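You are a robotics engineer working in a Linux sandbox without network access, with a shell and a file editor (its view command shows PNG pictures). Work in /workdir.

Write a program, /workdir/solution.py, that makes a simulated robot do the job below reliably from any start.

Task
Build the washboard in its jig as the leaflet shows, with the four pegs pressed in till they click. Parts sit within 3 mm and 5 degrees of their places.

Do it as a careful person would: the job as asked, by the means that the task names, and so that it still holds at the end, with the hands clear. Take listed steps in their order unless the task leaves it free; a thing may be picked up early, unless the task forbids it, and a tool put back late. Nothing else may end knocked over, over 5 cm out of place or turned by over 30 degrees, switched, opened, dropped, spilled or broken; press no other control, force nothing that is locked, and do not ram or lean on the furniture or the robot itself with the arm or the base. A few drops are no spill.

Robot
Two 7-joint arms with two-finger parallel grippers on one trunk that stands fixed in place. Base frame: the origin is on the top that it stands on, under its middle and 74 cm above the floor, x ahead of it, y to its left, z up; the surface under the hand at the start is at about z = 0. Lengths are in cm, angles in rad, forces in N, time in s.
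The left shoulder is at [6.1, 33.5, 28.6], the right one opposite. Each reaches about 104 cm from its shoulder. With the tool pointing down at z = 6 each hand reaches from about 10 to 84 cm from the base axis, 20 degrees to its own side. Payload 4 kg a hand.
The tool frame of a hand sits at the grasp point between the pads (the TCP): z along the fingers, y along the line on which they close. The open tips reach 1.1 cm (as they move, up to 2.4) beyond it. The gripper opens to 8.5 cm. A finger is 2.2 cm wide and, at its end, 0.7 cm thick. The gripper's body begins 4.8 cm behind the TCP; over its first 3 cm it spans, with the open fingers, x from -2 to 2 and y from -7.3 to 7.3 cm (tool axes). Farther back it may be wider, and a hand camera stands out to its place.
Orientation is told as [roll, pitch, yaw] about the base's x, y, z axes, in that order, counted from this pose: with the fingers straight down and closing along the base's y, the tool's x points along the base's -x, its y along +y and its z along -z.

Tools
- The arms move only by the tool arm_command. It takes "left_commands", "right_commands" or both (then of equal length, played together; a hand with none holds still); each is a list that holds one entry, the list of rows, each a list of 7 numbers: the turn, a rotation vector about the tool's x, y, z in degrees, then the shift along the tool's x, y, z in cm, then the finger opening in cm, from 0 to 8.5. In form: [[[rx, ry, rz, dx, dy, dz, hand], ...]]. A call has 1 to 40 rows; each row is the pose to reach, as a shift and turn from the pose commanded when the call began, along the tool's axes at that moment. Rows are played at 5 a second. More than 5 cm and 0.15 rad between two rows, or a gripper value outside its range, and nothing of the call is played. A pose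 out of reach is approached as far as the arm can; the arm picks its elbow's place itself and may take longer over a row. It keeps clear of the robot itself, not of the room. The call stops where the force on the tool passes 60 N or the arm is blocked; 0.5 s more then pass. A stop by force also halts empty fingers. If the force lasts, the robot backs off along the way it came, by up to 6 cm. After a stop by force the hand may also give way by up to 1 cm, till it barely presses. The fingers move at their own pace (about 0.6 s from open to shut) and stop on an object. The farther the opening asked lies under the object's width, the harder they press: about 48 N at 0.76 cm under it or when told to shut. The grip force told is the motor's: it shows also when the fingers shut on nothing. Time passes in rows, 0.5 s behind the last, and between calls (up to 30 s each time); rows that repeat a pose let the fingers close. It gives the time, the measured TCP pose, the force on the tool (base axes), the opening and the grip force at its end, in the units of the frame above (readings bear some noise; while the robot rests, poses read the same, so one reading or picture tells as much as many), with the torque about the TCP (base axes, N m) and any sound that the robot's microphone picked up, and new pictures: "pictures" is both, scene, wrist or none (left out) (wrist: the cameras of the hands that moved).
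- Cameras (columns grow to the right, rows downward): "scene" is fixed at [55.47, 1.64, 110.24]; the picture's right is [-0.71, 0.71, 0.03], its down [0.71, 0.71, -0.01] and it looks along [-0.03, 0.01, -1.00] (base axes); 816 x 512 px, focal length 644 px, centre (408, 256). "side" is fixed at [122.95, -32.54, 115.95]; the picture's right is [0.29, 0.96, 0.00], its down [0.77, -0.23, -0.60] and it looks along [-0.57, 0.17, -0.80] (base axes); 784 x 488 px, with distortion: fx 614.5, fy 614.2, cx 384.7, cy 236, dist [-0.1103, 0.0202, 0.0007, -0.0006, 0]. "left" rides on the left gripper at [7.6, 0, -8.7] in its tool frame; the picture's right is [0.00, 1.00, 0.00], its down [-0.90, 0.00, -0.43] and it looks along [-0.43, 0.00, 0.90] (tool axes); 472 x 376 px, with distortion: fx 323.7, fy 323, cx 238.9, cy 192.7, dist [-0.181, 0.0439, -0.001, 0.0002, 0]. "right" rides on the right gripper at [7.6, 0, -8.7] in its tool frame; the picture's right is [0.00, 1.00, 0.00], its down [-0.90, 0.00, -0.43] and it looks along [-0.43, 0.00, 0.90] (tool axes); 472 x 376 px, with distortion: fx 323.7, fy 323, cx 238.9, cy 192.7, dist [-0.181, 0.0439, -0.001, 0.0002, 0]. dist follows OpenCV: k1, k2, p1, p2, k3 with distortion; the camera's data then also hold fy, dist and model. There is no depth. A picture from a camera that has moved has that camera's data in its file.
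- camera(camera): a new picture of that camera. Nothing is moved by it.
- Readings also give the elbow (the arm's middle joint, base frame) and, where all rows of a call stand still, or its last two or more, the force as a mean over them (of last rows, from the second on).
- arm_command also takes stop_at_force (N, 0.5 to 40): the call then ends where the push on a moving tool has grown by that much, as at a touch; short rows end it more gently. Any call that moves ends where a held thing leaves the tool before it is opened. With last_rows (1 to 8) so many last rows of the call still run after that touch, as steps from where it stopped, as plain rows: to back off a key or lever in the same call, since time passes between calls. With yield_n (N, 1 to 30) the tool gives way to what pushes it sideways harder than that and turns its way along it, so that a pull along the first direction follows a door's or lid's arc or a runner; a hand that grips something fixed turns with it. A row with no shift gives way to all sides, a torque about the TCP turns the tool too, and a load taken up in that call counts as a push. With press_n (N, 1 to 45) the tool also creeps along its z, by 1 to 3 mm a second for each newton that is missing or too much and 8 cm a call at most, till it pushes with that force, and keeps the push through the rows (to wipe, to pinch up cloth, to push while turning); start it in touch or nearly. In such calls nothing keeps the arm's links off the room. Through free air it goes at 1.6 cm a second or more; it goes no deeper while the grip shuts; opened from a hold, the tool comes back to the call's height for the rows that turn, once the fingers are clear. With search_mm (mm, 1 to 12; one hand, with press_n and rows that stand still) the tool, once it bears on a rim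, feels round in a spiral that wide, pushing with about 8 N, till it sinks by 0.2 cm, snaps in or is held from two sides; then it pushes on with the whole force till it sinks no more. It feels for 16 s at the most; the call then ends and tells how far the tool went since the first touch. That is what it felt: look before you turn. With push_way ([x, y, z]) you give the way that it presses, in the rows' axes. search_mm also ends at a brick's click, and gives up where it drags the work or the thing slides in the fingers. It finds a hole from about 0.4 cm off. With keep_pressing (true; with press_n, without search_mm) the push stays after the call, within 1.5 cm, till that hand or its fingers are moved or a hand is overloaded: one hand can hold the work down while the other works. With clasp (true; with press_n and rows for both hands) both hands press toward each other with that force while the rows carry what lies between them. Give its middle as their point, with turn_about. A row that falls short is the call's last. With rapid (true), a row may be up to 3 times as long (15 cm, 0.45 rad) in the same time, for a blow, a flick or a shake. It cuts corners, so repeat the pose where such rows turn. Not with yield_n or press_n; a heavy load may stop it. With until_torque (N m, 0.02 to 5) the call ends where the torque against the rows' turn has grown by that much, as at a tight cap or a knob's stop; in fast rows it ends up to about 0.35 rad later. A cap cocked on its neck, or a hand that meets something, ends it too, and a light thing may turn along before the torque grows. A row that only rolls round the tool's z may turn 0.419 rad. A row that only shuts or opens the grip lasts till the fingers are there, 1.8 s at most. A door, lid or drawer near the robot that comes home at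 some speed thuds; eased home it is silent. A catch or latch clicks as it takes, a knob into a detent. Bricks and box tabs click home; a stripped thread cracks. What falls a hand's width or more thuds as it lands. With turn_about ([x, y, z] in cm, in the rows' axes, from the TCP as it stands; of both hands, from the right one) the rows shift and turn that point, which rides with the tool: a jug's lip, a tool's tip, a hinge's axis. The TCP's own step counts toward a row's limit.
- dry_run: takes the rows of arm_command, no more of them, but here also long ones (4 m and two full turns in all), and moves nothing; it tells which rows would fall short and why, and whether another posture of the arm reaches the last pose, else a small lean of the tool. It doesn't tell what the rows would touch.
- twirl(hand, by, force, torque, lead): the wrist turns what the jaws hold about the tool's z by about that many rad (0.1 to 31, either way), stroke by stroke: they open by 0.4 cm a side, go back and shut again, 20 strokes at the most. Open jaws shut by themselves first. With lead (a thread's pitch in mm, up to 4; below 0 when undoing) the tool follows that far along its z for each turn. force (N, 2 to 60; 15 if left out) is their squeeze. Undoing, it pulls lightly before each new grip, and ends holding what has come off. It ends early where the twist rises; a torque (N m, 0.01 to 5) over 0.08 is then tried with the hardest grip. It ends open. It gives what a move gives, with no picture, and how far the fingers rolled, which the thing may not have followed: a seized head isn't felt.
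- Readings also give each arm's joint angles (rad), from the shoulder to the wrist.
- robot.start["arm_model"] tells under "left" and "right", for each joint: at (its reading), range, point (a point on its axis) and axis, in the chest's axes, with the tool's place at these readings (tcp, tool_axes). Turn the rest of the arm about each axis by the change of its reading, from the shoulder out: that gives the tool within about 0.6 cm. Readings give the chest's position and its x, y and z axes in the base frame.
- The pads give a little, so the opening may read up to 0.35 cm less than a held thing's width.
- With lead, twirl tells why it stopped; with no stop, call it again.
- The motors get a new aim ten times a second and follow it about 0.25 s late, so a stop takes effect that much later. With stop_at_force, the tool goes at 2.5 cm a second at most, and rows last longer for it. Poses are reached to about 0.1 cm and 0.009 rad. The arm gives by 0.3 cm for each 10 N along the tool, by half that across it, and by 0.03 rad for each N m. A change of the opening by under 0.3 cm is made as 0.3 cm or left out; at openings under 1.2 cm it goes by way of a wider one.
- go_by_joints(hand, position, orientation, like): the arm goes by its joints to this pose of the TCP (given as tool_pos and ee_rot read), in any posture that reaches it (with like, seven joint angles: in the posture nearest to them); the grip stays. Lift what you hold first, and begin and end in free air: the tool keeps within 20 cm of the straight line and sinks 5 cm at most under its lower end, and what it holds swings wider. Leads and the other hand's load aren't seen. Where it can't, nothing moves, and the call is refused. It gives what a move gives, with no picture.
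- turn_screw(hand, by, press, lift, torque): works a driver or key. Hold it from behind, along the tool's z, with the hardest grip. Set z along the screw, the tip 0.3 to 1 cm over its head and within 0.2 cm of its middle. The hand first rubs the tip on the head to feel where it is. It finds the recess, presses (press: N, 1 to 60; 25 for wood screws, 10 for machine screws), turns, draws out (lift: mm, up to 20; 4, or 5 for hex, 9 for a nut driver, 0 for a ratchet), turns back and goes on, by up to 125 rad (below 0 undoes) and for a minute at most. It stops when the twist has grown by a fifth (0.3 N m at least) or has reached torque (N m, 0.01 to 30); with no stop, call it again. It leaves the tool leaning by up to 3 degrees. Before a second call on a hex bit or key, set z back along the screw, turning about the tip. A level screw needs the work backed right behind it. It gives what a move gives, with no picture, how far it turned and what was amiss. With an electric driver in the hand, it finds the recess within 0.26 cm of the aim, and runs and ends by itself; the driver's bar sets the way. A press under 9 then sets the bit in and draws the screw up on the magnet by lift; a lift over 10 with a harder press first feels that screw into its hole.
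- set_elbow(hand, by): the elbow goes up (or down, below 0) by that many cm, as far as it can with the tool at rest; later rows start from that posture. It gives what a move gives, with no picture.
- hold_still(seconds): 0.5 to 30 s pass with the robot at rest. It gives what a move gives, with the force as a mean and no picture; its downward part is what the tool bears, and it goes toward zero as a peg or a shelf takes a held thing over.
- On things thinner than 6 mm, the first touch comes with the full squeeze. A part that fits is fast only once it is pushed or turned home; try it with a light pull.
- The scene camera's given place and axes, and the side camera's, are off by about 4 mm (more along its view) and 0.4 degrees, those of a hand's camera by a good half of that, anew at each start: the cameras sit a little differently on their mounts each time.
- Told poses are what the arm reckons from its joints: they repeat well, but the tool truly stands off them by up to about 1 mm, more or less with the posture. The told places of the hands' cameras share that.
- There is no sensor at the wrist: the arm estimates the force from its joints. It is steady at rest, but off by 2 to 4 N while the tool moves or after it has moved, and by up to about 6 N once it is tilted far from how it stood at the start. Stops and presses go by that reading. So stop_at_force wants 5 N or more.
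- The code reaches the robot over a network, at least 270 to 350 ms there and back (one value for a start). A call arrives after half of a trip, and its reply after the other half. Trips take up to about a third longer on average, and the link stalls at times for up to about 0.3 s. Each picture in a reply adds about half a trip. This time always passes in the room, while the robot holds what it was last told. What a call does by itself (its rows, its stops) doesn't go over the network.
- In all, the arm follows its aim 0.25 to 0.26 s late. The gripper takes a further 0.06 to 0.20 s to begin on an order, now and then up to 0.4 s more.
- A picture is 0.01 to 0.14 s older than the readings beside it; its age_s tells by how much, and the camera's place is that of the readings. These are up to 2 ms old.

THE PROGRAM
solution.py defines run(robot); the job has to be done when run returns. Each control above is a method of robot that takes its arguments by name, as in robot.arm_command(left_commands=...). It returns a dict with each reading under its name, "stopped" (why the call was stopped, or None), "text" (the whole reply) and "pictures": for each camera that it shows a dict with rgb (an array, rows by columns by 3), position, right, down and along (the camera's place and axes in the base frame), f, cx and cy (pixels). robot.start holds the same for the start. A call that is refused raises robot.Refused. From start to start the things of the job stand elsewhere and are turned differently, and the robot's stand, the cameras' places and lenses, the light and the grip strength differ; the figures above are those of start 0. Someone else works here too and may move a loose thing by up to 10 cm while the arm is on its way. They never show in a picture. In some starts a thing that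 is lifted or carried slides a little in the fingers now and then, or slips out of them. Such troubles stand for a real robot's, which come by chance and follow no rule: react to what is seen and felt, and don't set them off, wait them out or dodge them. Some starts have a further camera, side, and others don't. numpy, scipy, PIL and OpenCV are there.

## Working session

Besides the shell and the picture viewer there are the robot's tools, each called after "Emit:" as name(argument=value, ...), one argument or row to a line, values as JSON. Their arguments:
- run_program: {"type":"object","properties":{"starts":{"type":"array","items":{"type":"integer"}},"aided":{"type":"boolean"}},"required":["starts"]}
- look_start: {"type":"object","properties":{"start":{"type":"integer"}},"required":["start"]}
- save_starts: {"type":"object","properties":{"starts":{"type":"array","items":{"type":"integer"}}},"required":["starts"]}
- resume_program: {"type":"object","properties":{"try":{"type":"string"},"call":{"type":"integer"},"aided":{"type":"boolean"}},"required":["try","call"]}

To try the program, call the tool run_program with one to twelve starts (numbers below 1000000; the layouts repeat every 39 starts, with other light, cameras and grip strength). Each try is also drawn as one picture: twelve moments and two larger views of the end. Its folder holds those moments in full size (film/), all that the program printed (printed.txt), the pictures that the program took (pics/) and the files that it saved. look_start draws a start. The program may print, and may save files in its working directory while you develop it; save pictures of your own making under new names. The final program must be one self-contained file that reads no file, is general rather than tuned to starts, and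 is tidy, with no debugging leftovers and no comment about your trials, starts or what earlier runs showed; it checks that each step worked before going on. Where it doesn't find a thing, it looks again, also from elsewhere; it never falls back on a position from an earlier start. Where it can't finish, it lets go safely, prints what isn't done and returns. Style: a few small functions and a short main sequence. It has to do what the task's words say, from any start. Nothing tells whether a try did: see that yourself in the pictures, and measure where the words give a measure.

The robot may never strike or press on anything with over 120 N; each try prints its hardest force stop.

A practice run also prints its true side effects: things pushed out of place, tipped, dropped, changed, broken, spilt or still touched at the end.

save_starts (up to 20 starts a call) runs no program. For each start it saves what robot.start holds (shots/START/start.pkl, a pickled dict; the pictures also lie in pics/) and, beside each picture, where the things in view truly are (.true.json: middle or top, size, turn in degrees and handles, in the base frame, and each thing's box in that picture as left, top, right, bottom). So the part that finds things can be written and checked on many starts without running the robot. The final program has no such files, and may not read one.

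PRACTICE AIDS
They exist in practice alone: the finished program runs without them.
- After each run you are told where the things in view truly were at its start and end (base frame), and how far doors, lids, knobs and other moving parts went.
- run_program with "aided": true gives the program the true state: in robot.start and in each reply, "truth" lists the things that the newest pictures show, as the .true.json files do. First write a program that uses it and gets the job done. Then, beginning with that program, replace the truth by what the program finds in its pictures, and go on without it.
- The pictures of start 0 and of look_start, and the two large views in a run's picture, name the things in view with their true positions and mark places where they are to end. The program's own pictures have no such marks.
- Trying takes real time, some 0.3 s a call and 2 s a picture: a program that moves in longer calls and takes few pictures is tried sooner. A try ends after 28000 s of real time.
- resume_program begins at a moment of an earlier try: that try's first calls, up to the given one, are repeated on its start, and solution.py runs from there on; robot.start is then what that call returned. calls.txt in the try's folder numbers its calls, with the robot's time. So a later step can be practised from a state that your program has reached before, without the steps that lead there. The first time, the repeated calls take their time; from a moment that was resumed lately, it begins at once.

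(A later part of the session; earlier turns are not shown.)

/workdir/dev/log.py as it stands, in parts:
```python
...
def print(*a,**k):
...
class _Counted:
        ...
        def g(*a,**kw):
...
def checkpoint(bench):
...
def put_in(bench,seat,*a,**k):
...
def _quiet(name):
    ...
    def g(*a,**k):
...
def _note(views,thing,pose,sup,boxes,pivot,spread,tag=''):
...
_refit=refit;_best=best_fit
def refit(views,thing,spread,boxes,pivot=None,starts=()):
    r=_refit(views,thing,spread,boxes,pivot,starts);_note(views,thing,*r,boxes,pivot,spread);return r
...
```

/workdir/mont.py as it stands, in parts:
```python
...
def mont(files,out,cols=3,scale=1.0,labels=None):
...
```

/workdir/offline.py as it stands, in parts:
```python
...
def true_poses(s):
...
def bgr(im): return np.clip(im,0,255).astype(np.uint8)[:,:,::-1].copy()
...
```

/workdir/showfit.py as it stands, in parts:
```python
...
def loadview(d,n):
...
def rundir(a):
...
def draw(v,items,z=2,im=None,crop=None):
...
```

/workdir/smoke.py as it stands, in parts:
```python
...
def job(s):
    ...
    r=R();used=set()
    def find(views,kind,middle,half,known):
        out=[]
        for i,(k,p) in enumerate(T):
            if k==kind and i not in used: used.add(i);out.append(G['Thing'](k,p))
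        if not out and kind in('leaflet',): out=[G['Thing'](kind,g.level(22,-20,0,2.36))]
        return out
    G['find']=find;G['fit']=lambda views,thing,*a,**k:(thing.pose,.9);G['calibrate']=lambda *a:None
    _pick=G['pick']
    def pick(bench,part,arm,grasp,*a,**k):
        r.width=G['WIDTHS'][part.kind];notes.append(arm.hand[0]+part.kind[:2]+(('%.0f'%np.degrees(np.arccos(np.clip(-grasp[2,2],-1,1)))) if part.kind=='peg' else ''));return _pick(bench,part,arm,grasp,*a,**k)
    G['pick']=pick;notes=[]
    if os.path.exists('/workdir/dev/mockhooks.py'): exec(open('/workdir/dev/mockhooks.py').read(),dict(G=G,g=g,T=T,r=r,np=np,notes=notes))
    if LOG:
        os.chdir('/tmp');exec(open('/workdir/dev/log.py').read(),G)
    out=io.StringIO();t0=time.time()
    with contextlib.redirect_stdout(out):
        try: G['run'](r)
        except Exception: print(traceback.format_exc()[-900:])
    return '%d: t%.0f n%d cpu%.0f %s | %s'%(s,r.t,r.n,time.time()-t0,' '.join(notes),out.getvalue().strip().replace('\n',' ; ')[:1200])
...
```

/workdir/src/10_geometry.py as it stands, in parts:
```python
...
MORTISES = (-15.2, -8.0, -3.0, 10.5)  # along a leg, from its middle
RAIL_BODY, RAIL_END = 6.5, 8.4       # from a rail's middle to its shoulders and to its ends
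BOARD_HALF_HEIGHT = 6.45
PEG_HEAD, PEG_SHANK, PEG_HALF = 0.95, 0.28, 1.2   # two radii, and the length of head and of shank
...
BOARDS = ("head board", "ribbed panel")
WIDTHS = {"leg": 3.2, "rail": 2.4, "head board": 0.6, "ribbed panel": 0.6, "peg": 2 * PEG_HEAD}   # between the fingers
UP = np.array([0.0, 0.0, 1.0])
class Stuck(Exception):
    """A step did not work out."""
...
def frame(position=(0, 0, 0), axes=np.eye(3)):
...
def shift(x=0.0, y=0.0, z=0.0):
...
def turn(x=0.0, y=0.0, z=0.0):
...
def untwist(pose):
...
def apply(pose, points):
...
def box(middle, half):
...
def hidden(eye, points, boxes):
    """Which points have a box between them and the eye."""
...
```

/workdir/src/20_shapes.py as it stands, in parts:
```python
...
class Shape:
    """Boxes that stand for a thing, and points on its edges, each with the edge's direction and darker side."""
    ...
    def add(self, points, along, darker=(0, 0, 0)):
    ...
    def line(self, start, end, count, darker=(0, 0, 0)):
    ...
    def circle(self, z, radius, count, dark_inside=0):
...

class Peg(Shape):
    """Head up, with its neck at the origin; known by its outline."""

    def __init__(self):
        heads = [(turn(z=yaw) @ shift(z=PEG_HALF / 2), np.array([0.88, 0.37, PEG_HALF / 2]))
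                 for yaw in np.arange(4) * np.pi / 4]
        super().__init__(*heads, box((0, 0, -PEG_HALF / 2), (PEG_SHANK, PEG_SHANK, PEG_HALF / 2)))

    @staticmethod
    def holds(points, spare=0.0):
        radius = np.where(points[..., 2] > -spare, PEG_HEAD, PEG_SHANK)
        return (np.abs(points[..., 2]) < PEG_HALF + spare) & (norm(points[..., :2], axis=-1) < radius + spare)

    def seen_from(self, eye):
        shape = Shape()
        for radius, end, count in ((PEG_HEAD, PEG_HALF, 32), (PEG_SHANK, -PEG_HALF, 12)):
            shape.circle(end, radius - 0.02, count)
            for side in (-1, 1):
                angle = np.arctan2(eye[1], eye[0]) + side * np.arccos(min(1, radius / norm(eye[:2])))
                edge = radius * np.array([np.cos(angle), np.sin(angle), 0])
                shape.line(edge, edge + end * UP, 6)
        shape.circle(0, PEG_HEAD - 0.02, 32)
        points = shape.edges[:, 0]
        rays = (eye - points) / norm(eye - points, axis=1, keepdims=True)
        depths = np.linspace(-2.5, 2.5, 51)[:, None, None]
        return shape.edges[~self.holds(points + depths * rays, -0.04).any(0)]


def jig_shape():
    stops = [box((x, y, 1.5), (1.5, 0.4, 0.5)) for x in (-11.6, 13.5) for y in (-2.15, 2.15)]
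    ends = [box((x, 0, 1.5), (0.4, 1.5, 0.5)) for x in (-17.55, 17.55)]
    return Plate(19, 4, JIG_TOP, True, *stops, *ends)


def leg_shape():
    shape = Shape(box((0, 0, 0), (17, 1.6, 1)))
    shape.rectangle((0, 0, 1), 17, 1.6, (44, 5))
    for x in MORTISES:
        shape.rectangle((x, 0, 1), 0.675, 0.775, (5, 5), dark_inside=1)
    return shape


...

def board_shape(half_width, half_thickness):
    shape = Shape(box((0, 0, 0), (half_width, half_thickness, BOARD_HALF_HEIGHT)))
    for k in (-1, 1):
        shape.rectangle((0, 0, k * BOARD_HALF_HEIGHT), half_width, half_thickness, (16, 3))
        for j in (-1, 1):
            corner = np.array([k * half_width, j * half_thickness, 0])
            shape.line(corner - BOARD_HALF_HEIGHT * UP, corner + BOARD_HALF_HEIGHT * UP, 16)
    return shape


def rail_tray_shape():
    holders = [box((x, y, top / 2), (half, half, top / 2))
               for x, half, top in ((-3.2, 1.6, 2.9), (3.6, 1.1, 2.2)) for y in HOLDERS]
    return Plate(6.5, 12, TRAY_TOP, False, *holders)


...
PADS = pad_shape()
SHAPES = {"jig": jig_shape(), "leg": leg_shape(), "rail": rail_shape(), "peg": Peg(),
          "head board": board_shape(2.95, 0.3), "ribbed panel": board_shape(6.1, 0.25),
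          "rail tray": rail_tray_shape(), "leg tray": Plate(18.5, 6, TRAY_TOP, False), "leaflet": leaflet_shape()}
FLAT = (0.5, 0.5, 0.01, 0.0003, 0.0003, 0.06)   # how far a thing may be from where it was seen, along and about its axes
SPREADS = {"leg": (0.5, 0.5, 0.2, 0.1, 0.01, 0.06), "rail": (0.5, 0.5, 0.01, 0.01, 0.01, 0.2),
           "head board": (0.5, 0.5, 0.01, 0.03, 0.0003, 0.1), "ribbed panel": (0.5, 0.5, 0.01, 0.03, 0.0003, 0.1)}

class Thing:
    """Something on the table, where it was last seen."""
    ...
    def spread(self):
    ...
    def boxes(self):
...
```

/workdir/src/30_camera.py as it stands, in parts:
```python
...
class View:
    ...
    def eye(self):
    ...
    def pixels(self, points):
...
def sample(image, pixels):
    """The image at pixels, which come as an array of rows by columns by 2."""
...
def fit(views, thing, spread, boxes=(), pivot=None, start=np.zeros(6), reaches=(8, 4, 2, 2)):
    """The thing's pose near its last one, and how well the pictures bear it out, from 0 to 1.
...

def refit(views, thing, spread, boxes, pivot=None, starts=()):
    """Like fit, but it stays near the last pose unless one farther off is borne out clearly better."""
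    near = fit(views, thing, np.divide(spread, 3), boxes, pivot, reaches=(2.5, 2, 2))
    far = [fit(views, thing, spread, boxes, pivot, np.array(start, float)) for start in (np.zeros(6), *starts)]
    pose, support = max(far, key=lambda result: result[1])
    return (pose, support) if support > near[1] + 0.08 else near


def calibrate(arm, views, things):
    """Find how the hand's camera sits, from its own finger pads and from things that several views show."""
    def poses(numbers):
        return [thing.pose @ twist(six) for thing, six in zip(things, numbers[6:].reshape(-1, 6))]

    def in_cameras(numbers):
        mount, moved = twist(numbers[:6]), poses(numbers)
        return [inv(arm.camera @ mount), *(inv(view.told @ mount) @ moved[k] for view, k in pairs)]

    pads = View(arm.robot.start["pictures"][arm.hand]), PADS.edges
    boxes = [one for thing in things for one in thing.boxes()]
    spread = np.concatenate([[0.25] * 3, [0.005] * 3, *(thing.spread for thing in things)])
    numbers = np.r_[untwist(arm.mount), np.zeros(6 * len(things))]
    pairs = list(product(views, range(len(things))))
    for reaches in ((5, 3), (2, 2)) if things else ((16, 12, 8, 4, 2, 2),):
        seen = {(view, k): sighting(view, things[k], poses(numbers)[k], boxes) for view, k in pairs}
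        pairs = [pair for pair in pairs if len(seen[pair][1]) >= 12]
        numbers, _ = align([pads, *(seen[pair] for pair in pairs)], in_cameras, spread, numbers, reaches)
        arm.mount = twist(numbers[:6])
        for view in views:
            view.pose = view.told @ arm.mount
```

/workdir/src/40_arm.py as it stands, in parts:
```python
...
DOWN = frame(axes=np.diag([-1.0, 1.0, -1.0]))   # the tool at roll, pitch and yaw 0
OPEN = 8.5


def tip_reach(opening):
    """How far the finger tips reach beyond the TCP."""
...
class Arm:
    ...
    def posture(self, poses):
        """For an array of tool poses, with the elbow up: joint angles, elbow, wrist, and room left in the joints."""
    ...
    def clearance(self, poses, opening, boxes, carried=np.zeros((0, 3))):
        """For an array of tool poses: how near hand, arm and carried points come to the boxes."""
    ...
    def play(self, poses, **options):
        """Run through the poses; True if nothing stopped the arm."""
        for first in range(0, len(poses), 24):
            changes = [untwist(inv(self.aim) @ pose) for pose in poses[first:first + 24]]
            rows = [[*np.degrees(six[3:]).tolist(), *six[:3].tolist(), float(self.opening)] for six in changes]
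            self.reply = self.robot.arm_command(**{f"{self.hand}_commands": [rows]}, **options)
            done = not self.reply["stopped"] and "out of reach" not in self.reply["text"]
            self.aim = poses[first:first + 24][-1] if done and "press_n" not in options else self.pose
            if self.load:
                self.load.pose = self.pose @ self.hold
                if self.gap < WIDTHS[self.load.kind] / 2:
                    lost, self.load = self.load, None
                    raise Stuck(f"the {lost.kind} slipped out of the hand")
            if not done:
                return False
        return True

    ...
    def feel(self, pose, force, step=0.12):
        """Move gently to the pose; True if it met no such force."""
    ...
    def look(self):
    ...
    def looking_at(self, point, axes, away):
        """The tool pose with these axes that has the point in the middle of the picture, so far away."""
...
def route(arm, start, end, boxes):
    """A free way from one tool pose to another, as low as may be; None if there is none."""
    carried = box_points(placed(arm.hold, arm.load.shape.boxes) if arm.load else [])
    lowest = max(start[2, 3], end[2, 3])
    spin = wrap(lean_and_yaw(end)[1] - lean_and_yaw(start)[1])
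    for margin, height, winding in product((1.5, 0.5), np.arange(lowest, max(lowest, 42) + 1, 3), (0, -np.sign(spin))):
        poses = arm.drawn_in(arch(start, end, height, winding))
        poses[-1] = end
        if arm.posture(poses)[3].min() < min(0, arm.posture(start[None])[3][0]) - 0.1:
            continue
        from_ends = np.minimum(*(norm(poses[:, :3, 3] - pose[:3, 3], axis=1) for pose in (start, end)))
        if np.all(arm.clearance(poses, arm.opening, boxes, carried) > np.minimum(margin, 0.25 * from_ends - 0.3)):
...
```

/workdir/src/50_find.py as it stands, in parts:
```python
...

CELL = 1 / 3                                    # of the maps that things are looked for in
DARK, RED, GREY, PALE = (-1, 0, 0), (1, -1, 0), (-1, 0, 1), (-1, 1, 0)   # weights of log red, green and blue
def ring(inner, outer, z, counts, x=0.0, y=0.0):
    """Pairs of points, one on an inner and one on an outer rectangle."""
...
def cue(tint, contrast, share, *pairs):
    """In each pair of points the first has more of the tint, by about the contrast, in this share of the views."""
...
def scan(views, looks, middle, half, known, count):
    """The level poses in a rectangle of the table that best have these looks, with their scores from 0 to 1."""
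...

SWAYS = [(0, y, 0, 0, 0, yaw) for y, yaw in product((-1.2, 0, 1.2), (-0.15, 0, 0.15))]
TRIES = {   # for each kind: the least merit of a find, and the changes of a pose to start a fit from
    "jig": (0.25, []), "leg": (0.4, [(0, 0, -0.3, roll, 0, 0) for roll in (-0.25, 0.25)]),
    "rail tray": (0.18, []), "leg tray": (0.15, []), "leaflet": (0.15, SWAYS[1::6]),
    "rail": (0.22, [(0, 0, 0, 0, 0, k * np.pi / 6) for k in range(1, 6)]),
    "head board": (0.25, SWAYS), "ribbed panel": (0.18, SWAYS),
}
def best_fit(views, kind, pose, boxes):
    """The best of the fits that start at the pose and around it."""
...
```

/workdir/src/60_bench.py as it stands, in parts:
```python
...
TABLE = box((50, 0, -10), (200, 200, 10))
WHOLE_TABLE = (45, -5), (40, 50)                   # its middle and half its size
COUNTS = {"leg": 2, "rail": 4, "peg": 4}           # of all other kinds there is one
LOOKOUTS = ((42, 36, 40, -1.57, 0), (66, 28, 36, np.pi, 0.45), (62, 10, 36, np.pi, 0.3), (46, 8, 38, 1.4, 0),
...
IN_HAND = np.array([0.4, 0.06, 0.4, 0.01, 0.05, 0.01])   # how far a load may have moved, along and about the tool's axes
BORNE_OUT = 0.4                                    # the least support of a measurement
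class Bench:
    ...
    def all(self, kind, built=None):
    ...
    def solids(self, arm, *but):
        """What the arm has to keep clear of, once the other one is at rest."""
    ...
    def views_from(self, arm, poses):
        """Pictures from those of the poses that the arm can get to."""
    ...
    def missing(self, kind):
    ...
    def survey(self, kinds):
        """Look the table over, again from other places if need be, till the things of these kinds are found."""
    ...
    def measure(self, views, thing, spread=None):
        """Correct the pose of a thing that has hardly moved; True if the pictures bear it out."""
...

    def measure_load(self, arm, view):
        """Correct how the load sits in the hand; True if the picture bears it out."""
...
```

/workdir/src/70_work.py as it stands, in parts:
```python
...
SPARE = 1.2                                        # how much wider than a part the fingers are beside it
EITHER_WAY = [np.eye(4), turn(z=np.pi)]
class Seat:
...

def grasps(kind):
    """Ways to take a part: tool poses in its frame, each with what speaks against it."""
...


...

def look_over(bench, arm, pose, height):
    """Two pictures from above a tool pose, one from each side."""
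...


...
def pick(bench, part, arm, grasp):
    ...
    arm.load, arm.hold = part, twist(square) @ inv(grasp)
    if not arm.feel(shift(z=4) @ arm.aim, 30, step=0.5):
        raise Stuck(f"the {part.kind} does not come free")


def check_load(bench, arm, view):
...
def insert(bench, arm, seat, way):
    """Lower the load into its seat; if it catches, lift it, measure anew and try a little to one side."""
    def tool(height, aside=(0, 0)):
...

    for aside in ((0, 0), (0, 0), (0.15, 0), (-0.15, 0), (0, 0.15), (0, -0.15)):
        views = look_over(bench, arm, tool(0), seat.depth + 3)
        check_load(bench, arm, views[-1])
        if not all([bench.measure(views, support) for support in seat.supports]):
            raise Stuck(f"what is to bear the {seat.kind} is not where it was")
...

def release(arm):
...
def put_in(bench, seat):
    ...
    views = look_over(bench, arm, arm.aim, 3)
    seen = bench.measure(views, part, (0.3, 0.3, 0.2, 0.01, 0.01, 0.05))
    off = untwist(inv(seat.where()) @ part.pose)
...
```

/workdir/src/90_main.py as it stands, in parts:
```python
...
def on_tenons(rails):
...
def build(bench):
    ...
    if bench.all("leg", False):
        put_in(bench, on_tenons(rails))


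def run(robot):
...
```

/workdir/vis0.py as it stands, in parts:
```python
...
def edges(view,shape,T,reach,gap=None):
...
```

View /workdir/v/a.png

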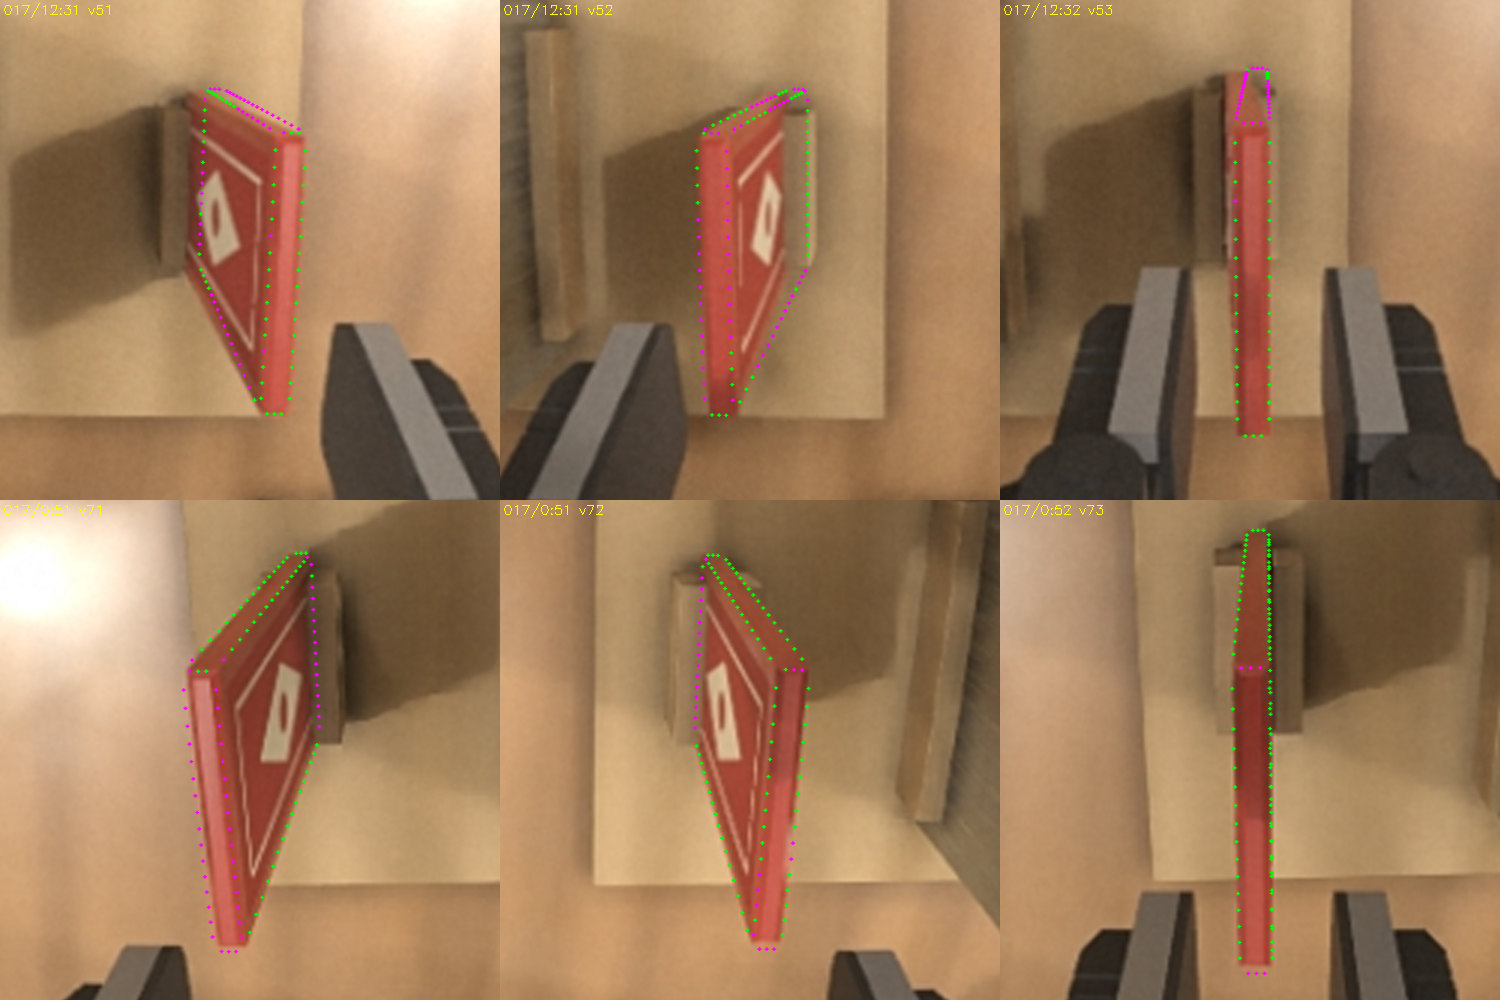

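```bash
cd /workdir && python3 - <<'E'
from showfit import *
ims=[cv2.resize(bgr(loadview(rundir(r),n).pic['rgb']),None,fx=1.6,fy=1.6,interpolation=cv2.INTER_CUBIC) for r,n in (('017/12',51),('017/0',72))]
mont(ims,'v/a.png',2,1)
E
```

```text
(no output)
```

View /workdir/v/a.png

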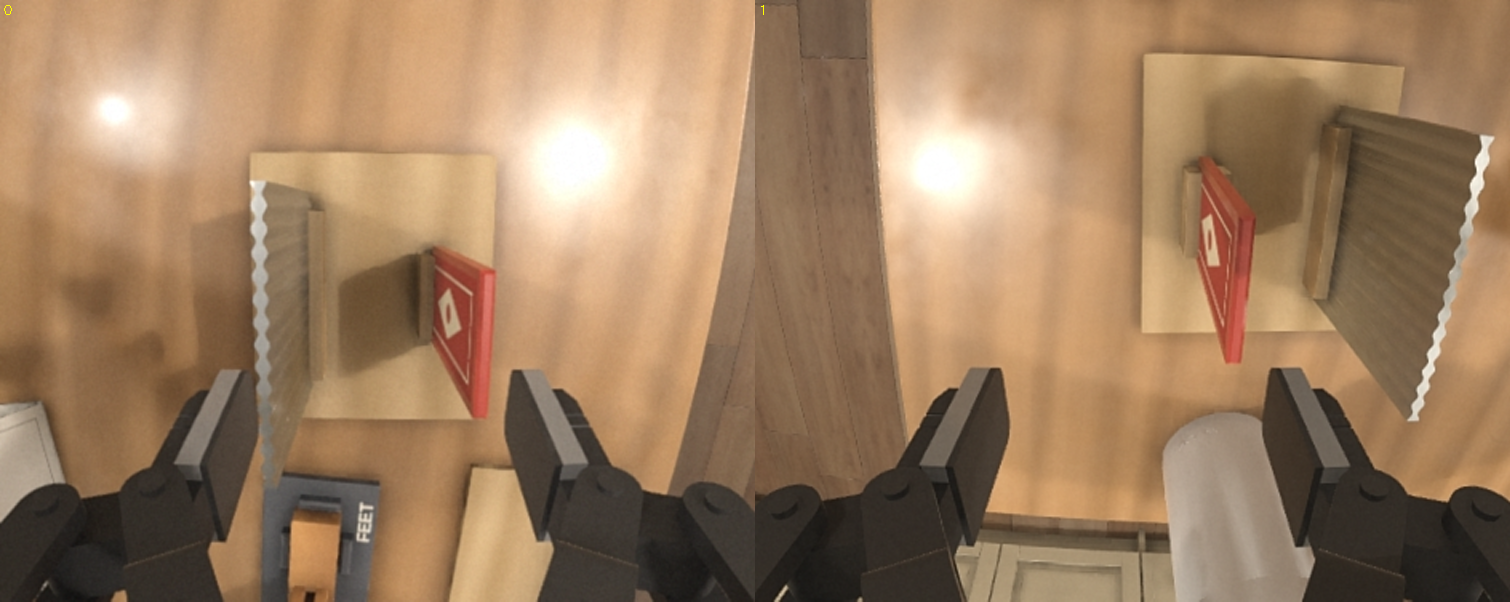

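```bash
cd /workdir && python3 - <<'E'
from showfit import *
ims=[]
for r,ns,s in (('017/0',(71,72,73),0),('017/12',(51,53),12)):
    V=[loadview(rundir(r),n) for n in ns]
    p=[p for k,p,t in true_poses(s) if k=='ribbed panel'][0]
    th=Thing('ribbed panel',p)
    pose,sup=max((fit(V,Thing('ribbed panel',p@turn(x=a)),th.spread) for a in(-.04,0,.04)),key=lambda f:f[1]);print(untwist(inv(p)@pose),sup)
    xs,ys=np.meshgrid(np.arange(-7,7,.01),np.arange(-.7,.7,.01))
    for v in V:
        im=bgr(sample(v.pic['rgb'].astype(np.float32),v.pixels(apply(pose,np.dstack([xs,ys,0*xs+6.45])))))
        for x in range(-7,8): cv2.line(im,(700+100*x,0),(700+100*x,12),(0,255,0),1)
        for y in(-30,30): 
            for x in range(0,1400,20): im[70+y,x]=(255,0,0)
        for x in(-610,610): im[::4,700+x]=(255,0,0)
        ims.append(im)
mont(ims,'v/a.png',1,1)
E
```

```text
[-0.09 -0.13 -0.   -0.    0.   -0.01] 0.6023065610785588
[-0.07 -0.18  0.01 -0.03 -0.   -0.  ] 0.5833873040336865
```

View /workdir/v/a.png

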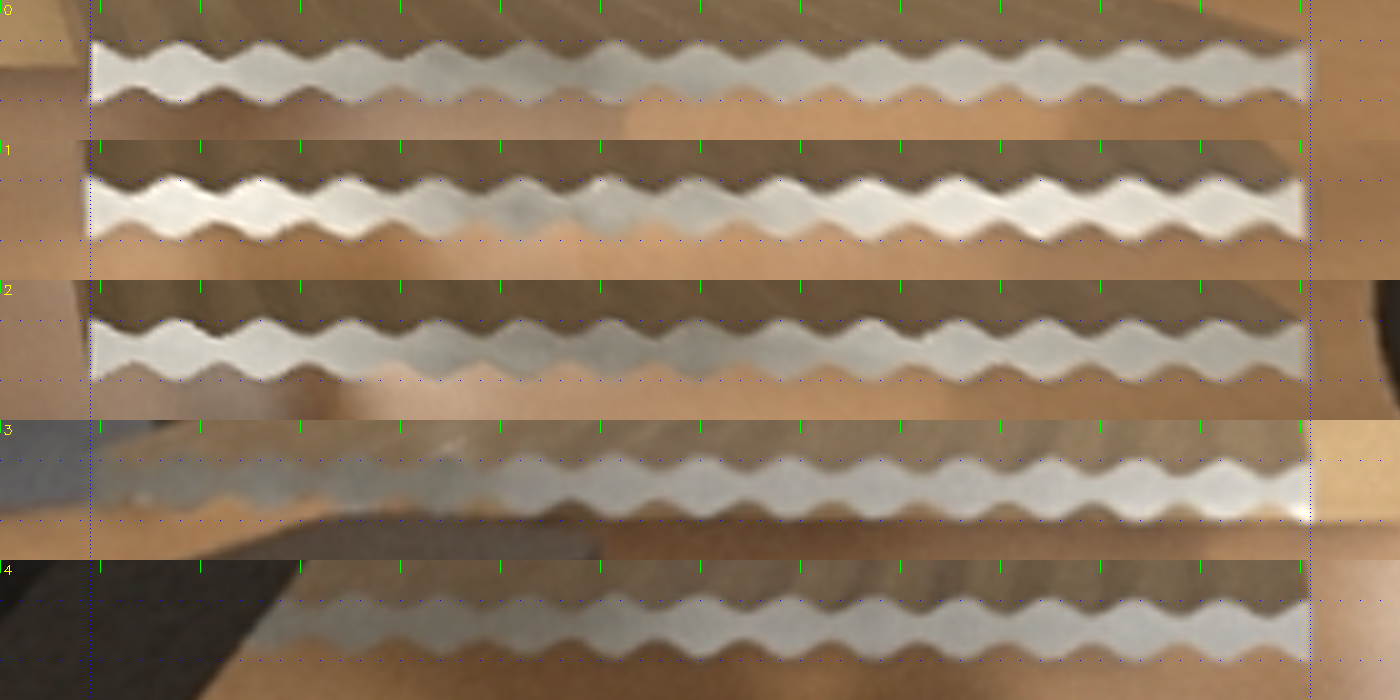

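```bash
cd /workdir && python3 - <<'E'
p='src/20_shapes.py';s=open(p).read()
a=s.index('def board_shape');b=s.index('def rail_tray_shape')
s=s[:a]+s[b:]
s=s.replace('''class Peg(Shape):''','''class Board(Shape):
    """Upright, with its faces toward y; known by its outline and, if it has ribs, by their ends."""

    def __init__(self, half_width, bevel, ribs=0):
        super().__init__(box((0, 0, 0), (half_width - 0.1, 0.1, BOARD_HALF_HEIGHT - 0.1)))
        self.core, self.bevel, self.ribs = np.array([half_width, 0.3, BOARD_HALF_HEIGHT]) - bevel, bevel, ribs
        rate = np.pi * ribs / half_width
        for x, side in product(np.linspace(-half_width, half_width, 4 * ribs + 1)[1:-1], (-1, 1)):
            along = np.array([1, -side * 0.09 * rate * np.sin(rate * x), 0])
            self.add([(x, side * (0.21 + 0.09 * np.cos(rate * x)), BOARD_HALF_HEIGHT)], along / norm(along))

    def seen_from(self, eye):
        shape = Shape()
        for axis, signs in product(range(3), product((-1, 1), repeat=2)):
            out, along = np.insert(signs, axis, 0), np.eye(3)[axis]
            middle = out * self.core
            faces = np.sum(out * (eye - middle) > 0)
            normal = np.cross(along, eye - middle) if faces == 1 else out
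            middle = middle + self.bevel * normal / norm(normal) * np.sign(normal @ out)
            if (faces == 1 or (faces == 2 and axis == 1)) and (axis > 0 or (out[2] > 0 and not self.ribs)):
                shape.line(middle - along * self.core, middle + along * self.core, 6 if axis == 1 else 16)
        return np.r_[self.edges, shape.edges]


class Peg(Shape):''')
s=s.replace('board_shape(2.95, 0.3)','Board(2.95, 0.1)').replace('board_shape(6.1, 0.25)','Board(6.1, 0.02, ribs=14)')
open(p,'w').write(s)
p='src/50_find.py';s=open(p).read()
s=s.replace('''SWAYS = [(0, y, 0, 0, 0, yaw) for y, yaw in product((-1.2, 0, 1.2), (-0.15, 0, 0.15))]
''','''SWAYS = [(0, y + 6.5 * lean, 0, lean, 0, yaw)
         for y, lean, yaw in product((-1.2, 0, 1.2), (-0.04, 0.04), (-0.15, 0, 0.15))]
''').replace('"leaflet": (0.15, SWAYS[1::6])','"leaflet": (0.15, [(0, y, 0, 0, 0, 0) for y in (-1.5, 1.5)])')
s=s.replace('(0.18, SWAYS)','(0.18, [*SWAYS, (0.87, 0, 0, 0, 0, 0), (-0.87, 0, 0, 0, 0, 0)])')
open(p,'w').write(s)
E
cat > t_board.py <<'E'
from showfit import *
ims=[]
for r,ns,s in (('017/0',(71,72,73),0),('017/12',(51,52,53),12)):
    V=[loadview(rundir(r),n) for n in ns];F=pickle.load(open(rundir(r)+'/fits.pkl','rb'));f=F[-2]
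    for kind in BOARDS:
        p=[p for k,p,t in true_poses(s) if k==kind][0];other=[b for k,p,t in true_poses(s) if k in BOARDS and k!=kind for b in Thing(k,p).boxes()]
        if kind=='head board':
          for hw,bv in product((2.9,2.95),(.1,.15,.2)):
            SHAPES[kind]=Board(hw,bv);pose,sup=best_fit(V[:2],kind,f['prior'],other);print(hw,bv,'%.2f'%sup,untwist(inv(p)@pose),'edge-on %.2f'%fit(V[2:],Thing(kind,pose),FLAT,other)[1])
          SHAPES[kind]=Board(2.95,.15)
        pose,sup=best_fit(V[:2],kind,f['prior'] if kind=='head board' else p@shift(.6),other);print(kind,sup,untwist(inv(p)@pose),fit(V[2:],Thing(kind,pose),FLAT,other)[1])
        if kind=='head board': ims+=[draw(v,[(Thing(kind,pose),pose,other)],3,crop=480) for v in V]
mont(ims,'v/a.png',3,1)
E
python3 t_board.py
```

```text
2.9 0.1 0.68 [-0.23 -0.08 -0.01  0.03 -0.   -0.02] edge-on 0.48
2.9 0.15 0.69 [-0.25 -0.02 -0.01  0.04 -0.   -0.  ] edge-on 0.48
2.9 0.2 0.52 [-0.24 -0.   -0.01  0.05 -0.   -0.  ] edge-on 0.48
2.95 0.1 0.69 [-0.18 -0.05 -0.01  0.03 -0.   -0.01] edge-on 0.76
2.95 0.15 0.79 [-0.2  -0.07 -0.01  0.04 -0.   -0.02] edge-on 0.80
2.95 0.2 0.78 [-0.21 -0.04 -0.02  0.04 -0.   -0.  ] edge-on 0.91
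head board 0.7854022252598809 [-0.2  -0.07 -0.01  0.04 -0.   -0.02] 0.7982311852658894
ribbed panel 0.858970864720399 [-0.09 -0.09 -0.01  0.   -0.   -0.01] 0.8225203518113294
2.9 0.1 0.61 [ 0.06  0.01 -0.01  0.04  0.    0.01] edge-on 0.65
2.9 0.15 0.74 [-0.05 -0.32 -0.01 -0.01 -0.    0.  ] edge-on 0.40
2.9 0.2 0.74 [-0.04 -0.31  0.   -0.01 -0.    0.  ] edge-on 0.47
2.95 0.1 0.89 [ 0.03  0.   -0.01  0.04  0.    0.  ] edge-on 0.92
2.95 0.15 0.86 [ 0.02  0.   -0.02  0.04  0.    0.01] edge-on 0.86
2.95 0.2 0.77 [0.02 0.01 0.   0.04 0.   0.01] edge-on 0.64
head board 0.8553658244885762 [ 0.02  0.   -0.02  0.04  0.    0.01] 0.8589971447280003
ribbed panel 0.9673319794379496 [-0.05 -0.03 -0.   -0.   -0.    0.  ] 0.9999999999995288
```

View /workdir/v/a.png

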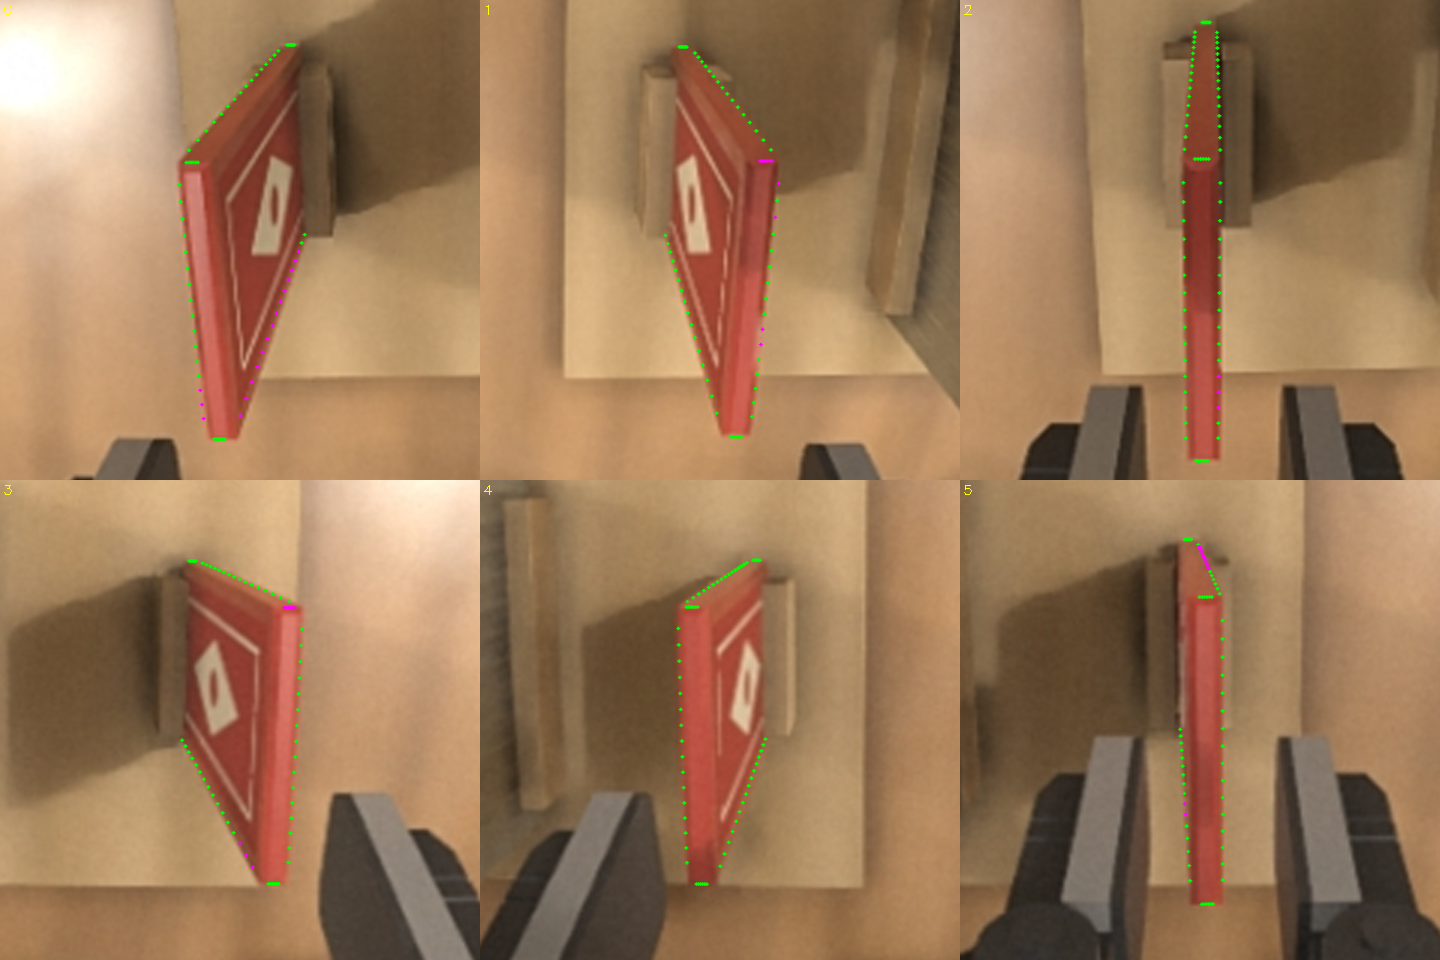

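```bash
cd /workdir && python3 - <<'E'
p='src/20_shapes.py';s=open(p).read()
s=s.replace('Board(2.95, 0.1)','Board(2.95, 0.14)')
a=s.index('    def seen_from(self, eye):\n        shape = Shape()\n        for radius, end');b=s.index('def jig_shape')
s=s[:a]+'''    def seen_from(self, eye):
        shape = Shape()
        for radius, end, count in ((PEG_HEAD, PEG_HALF, 32), (PEG_SHANK, -PEG_HALF, 16)):
            shape.circle(end, radius - 0.02, count)
            for side in (-1, 1):
                angle = np.arctan2(eye[1], eye[0]) + side * np.arccos(min(1, radius / norm(eye[:2])))
                edge = radius * np.array([np.cos(angle), np.sin(angle), 0])
                shape.line(edge, edge + end * UP, 8)
        shape.circle(0, PEG_HEAD - 0.02, 32)
        points = shape.edges[:, 0]
        shape.edges[:, 2] = np.where(points[:, 2:] < 0, -0.5, 0.5) * PEG_HALF * UP - points
        rays = (eye - points) / norm(eye - points, axis=1, keepdims=True)
        depths = np.linspace(-2.5, 2.5, 51)[:, None, None]
        return shape.edges[~self.holds(points + depths * rays, -0.04).any(0)]


'''+s[b:]
s=s.replace('''def rail_tray_shape''','''def hole_shape():
    """The hole in the end of a tenon."""
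    shape = Shape()
    shape.circle(0, 0.295, 24, dark_inside=1)
    return shape


def rail_tray_shape''').replace('"peg": Peg(),','"peg": Peg(), "hole": hole_shape(),')
s=s.replace('''SPREADS = {"leg": (0.5, 0.5, 0.2, 0.1, 0.01, 0.06), "rail": (0.5, 0.5, 0.01, 0.01, 0.01, 0.2),''','''SPREADS = {"leg": (0.5, 0.5, 0.2, 0.1, 0.01, 0.06), "rail": (0.5, 0.5, 0.01, 0.01, 0.01, 0.2),
           "peg": (0.4, 0.4, 0.4, 0.2, 0.2, 0.001),''')
s=s.replace('''    shape = Shape(box((0, 0, 0), (17, 1.6, 1)))
''','''    cuts = np.reshape([-17, *np.add.outer(MORTISES, (-0.675, 0.675)).ravel(), 17], (-1, 2))
    shape = Shape(*(box((0, y, 0), (17, 0.41, 1)) for y in (-1.19, 1.19)),
                  *(box(((a + b) / 2, 0, 0), ((b - a) / 2, 1, 1)) for a, b in cuts))
''')
open(p,'w').write(s)

p='src/30_camera.py';s=open(p).read()
a=s.index('def refit');b=s.index('def calibrate')
s=s[:a]+'''def refit(views, thing, spread, boxes, pivot=None, starts=()):
    """Like fit, but it looks farther off only if the pictures do not clearly show the thing near its last pose."""
    fits = [fit(views, thing, np.divide(spread, 3), boxes, pivot, reaches=(2.5, 2, 2))]
    if fits[0][1] < 0.65:
        fits += [fit(views, thing, spread, boxes, pivot, np.array(start, float)) for start in (np.zeros(6), *starts)]
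    pose, support = max(fits, key=lambda result: result[1])
    return (pose, support) if support > fits[0][1] + 0.1 else fits[0]


'''+s[b:]
open(p,'w').write(s)

p='src/40_arm.py';s=open(p).read()
s=s.replace('''                if self.gap < WIDTHS[self.load.kind] / 2:''','''                if self.gap < min(0.7, WIDTHS[self.load.kind] / 2):''')
s=s.replace('''    lowest = max(start[2, 3], end[2, 3])
''','''    lowest = max(start[2, 3], end[2, 3])
    if len(carried) and norm((end - start)[:2, 3]) > 9:
        lowest = max(lowest, start[2, 3] + CARRY - apply(start, carried)[:, 2].min())
''').replace('''OPEN = 8.5
''','''OPEN = 8.5
CARRY = 8.0                                     # loads go this high over the table, in case they slide in the fingers
''')
open(p,'w').write(s)

p='src/60_bench.py';s=open(p).read()
a=s.index('    def measure_load')
s=s[:a]+'''    def measure_load(self, arm, view, spread=IN_HAND):
        """Correct how the load sits in the hand; True if the picture bears it out."""
        arm.load.pose = view.tool @ arm.hold
        far = 5.0 if arm.load.kind == "rail" else 2.0
        slides = [np.r_[-UP @ view.tool[:3, :3] * by, 0, 0, 0] for by in np.arange(0.4, far * spread[2] / IN_HAND[2], 0.4)]
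        pose, support = refit([view], arm.load, spread, self.boxes(arm.load), view.tool, slides)
        if support > BORNE_OUT:
            arm.load.pose, arm.hold = pose, inv(view.tool) @ pose
        return support > BORNE_OUT


'''
open(p,'w').write(s)

p='src/70_work.py';s=open(p).read()
a=s.index('def grasps(');b=s.index('def look_over')
s=s[:a]+'''def peg_grasps():
    """The head between the finger tips, with the hand at any slant to the peg."""
    for slant, spin, depth, side in product(np.radians([0, 30, 45, 60, 75, 90, 135]), np.arange(24) * np.pi / 12,
                                            (0.3, 0.45, 0.7), (-0.3, 0, 0.3)):
        for way in EITHER_WAY[:1 + (slant > 0)]:
            tips = shift(z=PEG_HALF / 2) @ turn(z=spin) @ turn(y=slant) @ DOWN @ shift(side, z=depth)
            yield tips @ way, 0.3 * min(slant, 0.5) + 0.5 * (0.7 - depth) + 0.2 * abs(side)


def grasps(kind):
    """Ways to take a part: tool poses in its frame, and what speaks against each."""
    if kind == "peg":
        ways = list(peg_grasps())
    elif kind == "leg":
        ways = [(shift(x, z=-0.6) @ way @ DOWN, 0.1 * abs(x)) for x in (0, -1.5, 1.5, -3, 3) for way in EITHER_WAY]
    else:
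        z = RAIL_END - 5.6 if kind == "rail" else BOARD_HALF_HEIGHT - 3.4
        ways = [(shift(z=z) @ way @ DOWN @ turn(y=tilt), abs(tilt)) for way in EITHER_WAY for tilt in (0, -0.25, 0.25)]
    tips, costs = map(np.array, zip(*ways))
    return tips @ shift(z=-tip_reach(WIDTHS[kind])), costs


def strain(bench, arm, part, poses, rise):
    """For tool poses at a part: below 0 if the arm is easy there and that much higher, infinite if it cannot be there."""
    room = np.minimum(arm.posture(poses)[3], arm.posture(shift(z=rise) @ poses)[3])
    free, able = np.zeros(len(poses)), (room > 0) & (poses[:, 2, 2] < 0.05)
    if able.any():
        free[able] = arm.clearance(poses[able], WIDTHS[part.kind] + SPARE, bench.solids(arm, part))
    return np.where(free > 0.05, -np.minimum(room, 0.5) - np.minimum(free, 0.2), np.inf)


def plan(bench, parts, seat):
    """The best part for the seat, with the arm, the grasp and the turn in the seat; None if there is no way."""
    holds, costs = grasps(seat.kind)
    goals = seat.where() @ np.array(seat.turns)
    best, least = None, np.inf
    for part, arm in product(parts, bench.arms):
        taking = costs + strain(bench, arm, part, part.pose @ holds, 4)
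        for k in np.argsort(taking)[:np.isfinite(taking).sum()]:
            if taking[k] - 0.7 >= least:
                break
            total = taking[k] + strain(bench, arm, part, goals @ holds[k], seat.depth + 1)
            if seat.kind == "rail":
                foot = apply(seat.where(), [(x, 0, -4.5) for x in (-1.3, 1.3)])
                total += [hidden(eye + 2 * UP, foot, bench.boxes(part)).mean() for eye in (goals @ holds[k] @ arm.camera)[:, :3, 3]]
            if total.min() < least:
                best, least = (part, arm, holds[k], seat.turns[total.argmin()]), total.min()
    return best


'''+s[b:]
s=s.replace('''    if not arm.feel(shift(z=4) @ arm.aim, 30, step=0.5):
        raise Stuck(f"the {part.kind} does not come free")
''','''    bench.measure_load(arm, arm.look(), IN_HAND * [1, 1, 0.05, 1, 0.05, 1])
    low = arm.aim, part.pose[2, 3]
    if not (arm.feel(shift(z=4) @ arm.aim, 30, step=0.5) and bench.measure_load(arm, arm.look())
            and part.pose[2, 3] > low[1] + 3):
        arm.feel(low[0], 8, step=0.3)
        release(arm)
        raise Stuck(f"the {part.kind} did not come up with the hand")
''')
s=s.replace('''        views = look_over(bench, arm, tool(0), seat.depth + 3)
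        check_load(bench, arm, views[-1])
''','''        views = look_over(bench, arm, tool(0), seat.depth + (5 if seat.kind == "rail" else 3))
        check_load(bench, arm, views[-1])
''')
s=s.replace('''    seen = bench.measure(views, part, (0.3, 0.3, 0.2, 0.01, 0.01, 0.05))''','''    seen = bench.measure(views, part, (0.05 if part.kind in BOARDS else 0.3, 0.3, 0.2, 0.01, 0.01, 0.05))''')
open(p,'w').write(s)

p='src/50_find.py';s=open(p).read()
s=s.replace('''def find(views''','''def dark_spots(views, known):
    """Places on the table where the head of a peg may be, the likeliest first."""
    spots = []
    for z in (0.9, 1.8, 2.8):
        looks = z, 1, cue(DARK, 0.8, 0.6, ring((0.45, 0.45), (1.9, 1.9), z, (2, 2)))
        spots += scan(views, looks, *WHOLE_TABLE, known, 12)
    return [pose[:3, 3] for pose, score in sorted(spots, key=lambda spot: -spot[1]) if score > 0.3]


def peg_at(views, head, boxes):
    """The pose of a peg whose head is near this point, and how well the pictures bear it out."""
    slants = [turn(z=yaw) @ turn(y=np.pi / 2) for yaw in np.arange(12) * np.pi / 6] + [np.eye(4), turn(y=np.pi)]
    pose, support = frame(head) @ shift(z=-PEG_HALF / 2), 0
    for _ in range(2):
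        head = frame(apply(pose, PEG_HALF / 2 * UP))
        pegs = [Thing("peg", head @ slant @ shift(z=-PEG_HALF / 2)) for slant in slants]
        fits = [fit(views, peg, peg.spread, boxes, reaches=(12, 6, 3, 2)) for peg in pegs]
        pose, support = max([(pose, support), *fits], key=lambda result: result[1])
    return pose, support


def find(views''')
s=s.replace('''CELL = 1 / 3 ''','''WHOLE_TABLE = (45, -5), (40, 50)                # its middle and half its size
CELL = 1 / 3 ''')
open(p,'w').write(s)
p='src/60_bench.py';s=open(p).read()
s=s.replace('''WHOLE_TABLE = (45, -5), (40, 50)                   # its middle and half its size
''','')
open(p,'w').write(s)
E
cat > src/80_pegs.py <<'E'
# ---------------------------------------------------------------- pegs

AROUND = [turn(z=yaw) for yaw in np.arange(24) * np.pi / 12]


def look_around(bench, point, arm=None, away=17):
    """Close pictures of a point from three sides."""
    options = []
    for one in [arm] if arm else bench.arms:
        poses = np.array([one.looking_at(point, way @ DOWN, away) for way in AROUND])
        room = np.where(one.clearance(poses, OPEN, bench.solids(one)) > 1, one.posture(poses)[3], -1)
        options.append((np.minimum(room, 0.5).sum(), one, poses[room > 0]))
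    _, arm, poses = max(options, key=lambda option: option[0])
    if len(poses) < 3:
        return look_around(bench, point, arm, away + 6) if away < 30 else []
    poses = poses[np.argsort(arm.posture(poses)[0][:, 6])]
    arm.opening = OPEN
    return bench.views_from(arm, poses[[int(len(poses) * share) for share in (0.2, 0.5, 0.8)]])


def upright_frame(pose):
    """The same peg's pose with its y axis level, and set plumb if it nearly is."""
    axis = pose[:3, 2]
    slant = np.arccos(np.clip(axis[2], -1, 1))
    if min(slant, np.pi - slant) < 0.15:
        slant = np.pi * round(slant / np.pi)
    head = apply(pose, PEG_HALF / 2 * UP)
    return frame(head) @ turn(z=np.arctan2(axis[1], axis[0])) @ turn(y=slant) @ shift(z=-PEG_HALF / 2)


def find_pegs(bench):
    """Look for the loose pegs from above, and then at each from near."""
    views = bench.survey(("rail tray", "leg tray"))
    looked = []
    for spot in dark_spots(views, bench.boxes(*bench.all("rail tray"), *bench.all("leg tray"))):
        if bench.missing("peg") and all(norm(spot - other) > 1.8 for other in looked):
            pose, support = peg_at(look_around(bench, spot), spot, bench.boxes())
            looked.append(spot)
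            if support > 0.55:
                bench.things.append(Thing("peg", upright_frame(pose)))
                looked.append(apply(pose, PEG_HALF / 2 * UP))


E
python3 - <<'E'
p='/workdir/src/90_main.py';s=open(p).read()
s=s.replace('''        put_in(bench, on_tenons(rails))
''','''        put_in(bench, on_tenons(rails))
    find_pegs(bench)
''')
open(p,'w').write(s)
p='/workdir/dev/log.py';s=open(p).read()
s+='''
_quiet('peg_at');_peg_at=peg_at
def peg_at(views,head,boxes):
    r=_peg_at(views,head,boxes);_note(views,Thing('peg',frame(head)),*r,boxes,None,None,'AT %s axis %s'%(head,r[0][:3,2]));return r
_find_pegs=find_pegs
def find_pegs(bench):
    checkpoint(bench);print('#### find_pegs');_find_pegs(bench);checkpoint(bench)
'''
open(p,'w').write(s)
E
cat > dev/mockhooks.py <<'E'
_P=[p for k,p in T if k=='peg']
G['dark_spots']=lambda views,known:[g.apply(p,[0,0,.6]) for p in _P]
G['peg_at']=lambda views,head,boxes:(min(_P,key=lambda p:np.linalg.norm(p[:3,3]-head)),.9)
E
python3 smoke.py log 12; python3 smoke.py | grep -v "| $"
```

```text
12: t611 n295 cpu3 lle rra rra rra rra lhe lri rle | 
25: t433 n225 cpu3 lle rra rra rra rra rhe rri rle | Traceback (most recent call last): ;   File "/workdir/smoke.py", line 63, in job ;     try: G['run'](r) ;          ~~~~~~~~^^^ ;   File "src", line 1165, in run ;   File "src", line 1156, in build ;   File "src", line 1060, in put_in ;   File "src", line 1034, in insert ; IndexError: list index out of range
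```

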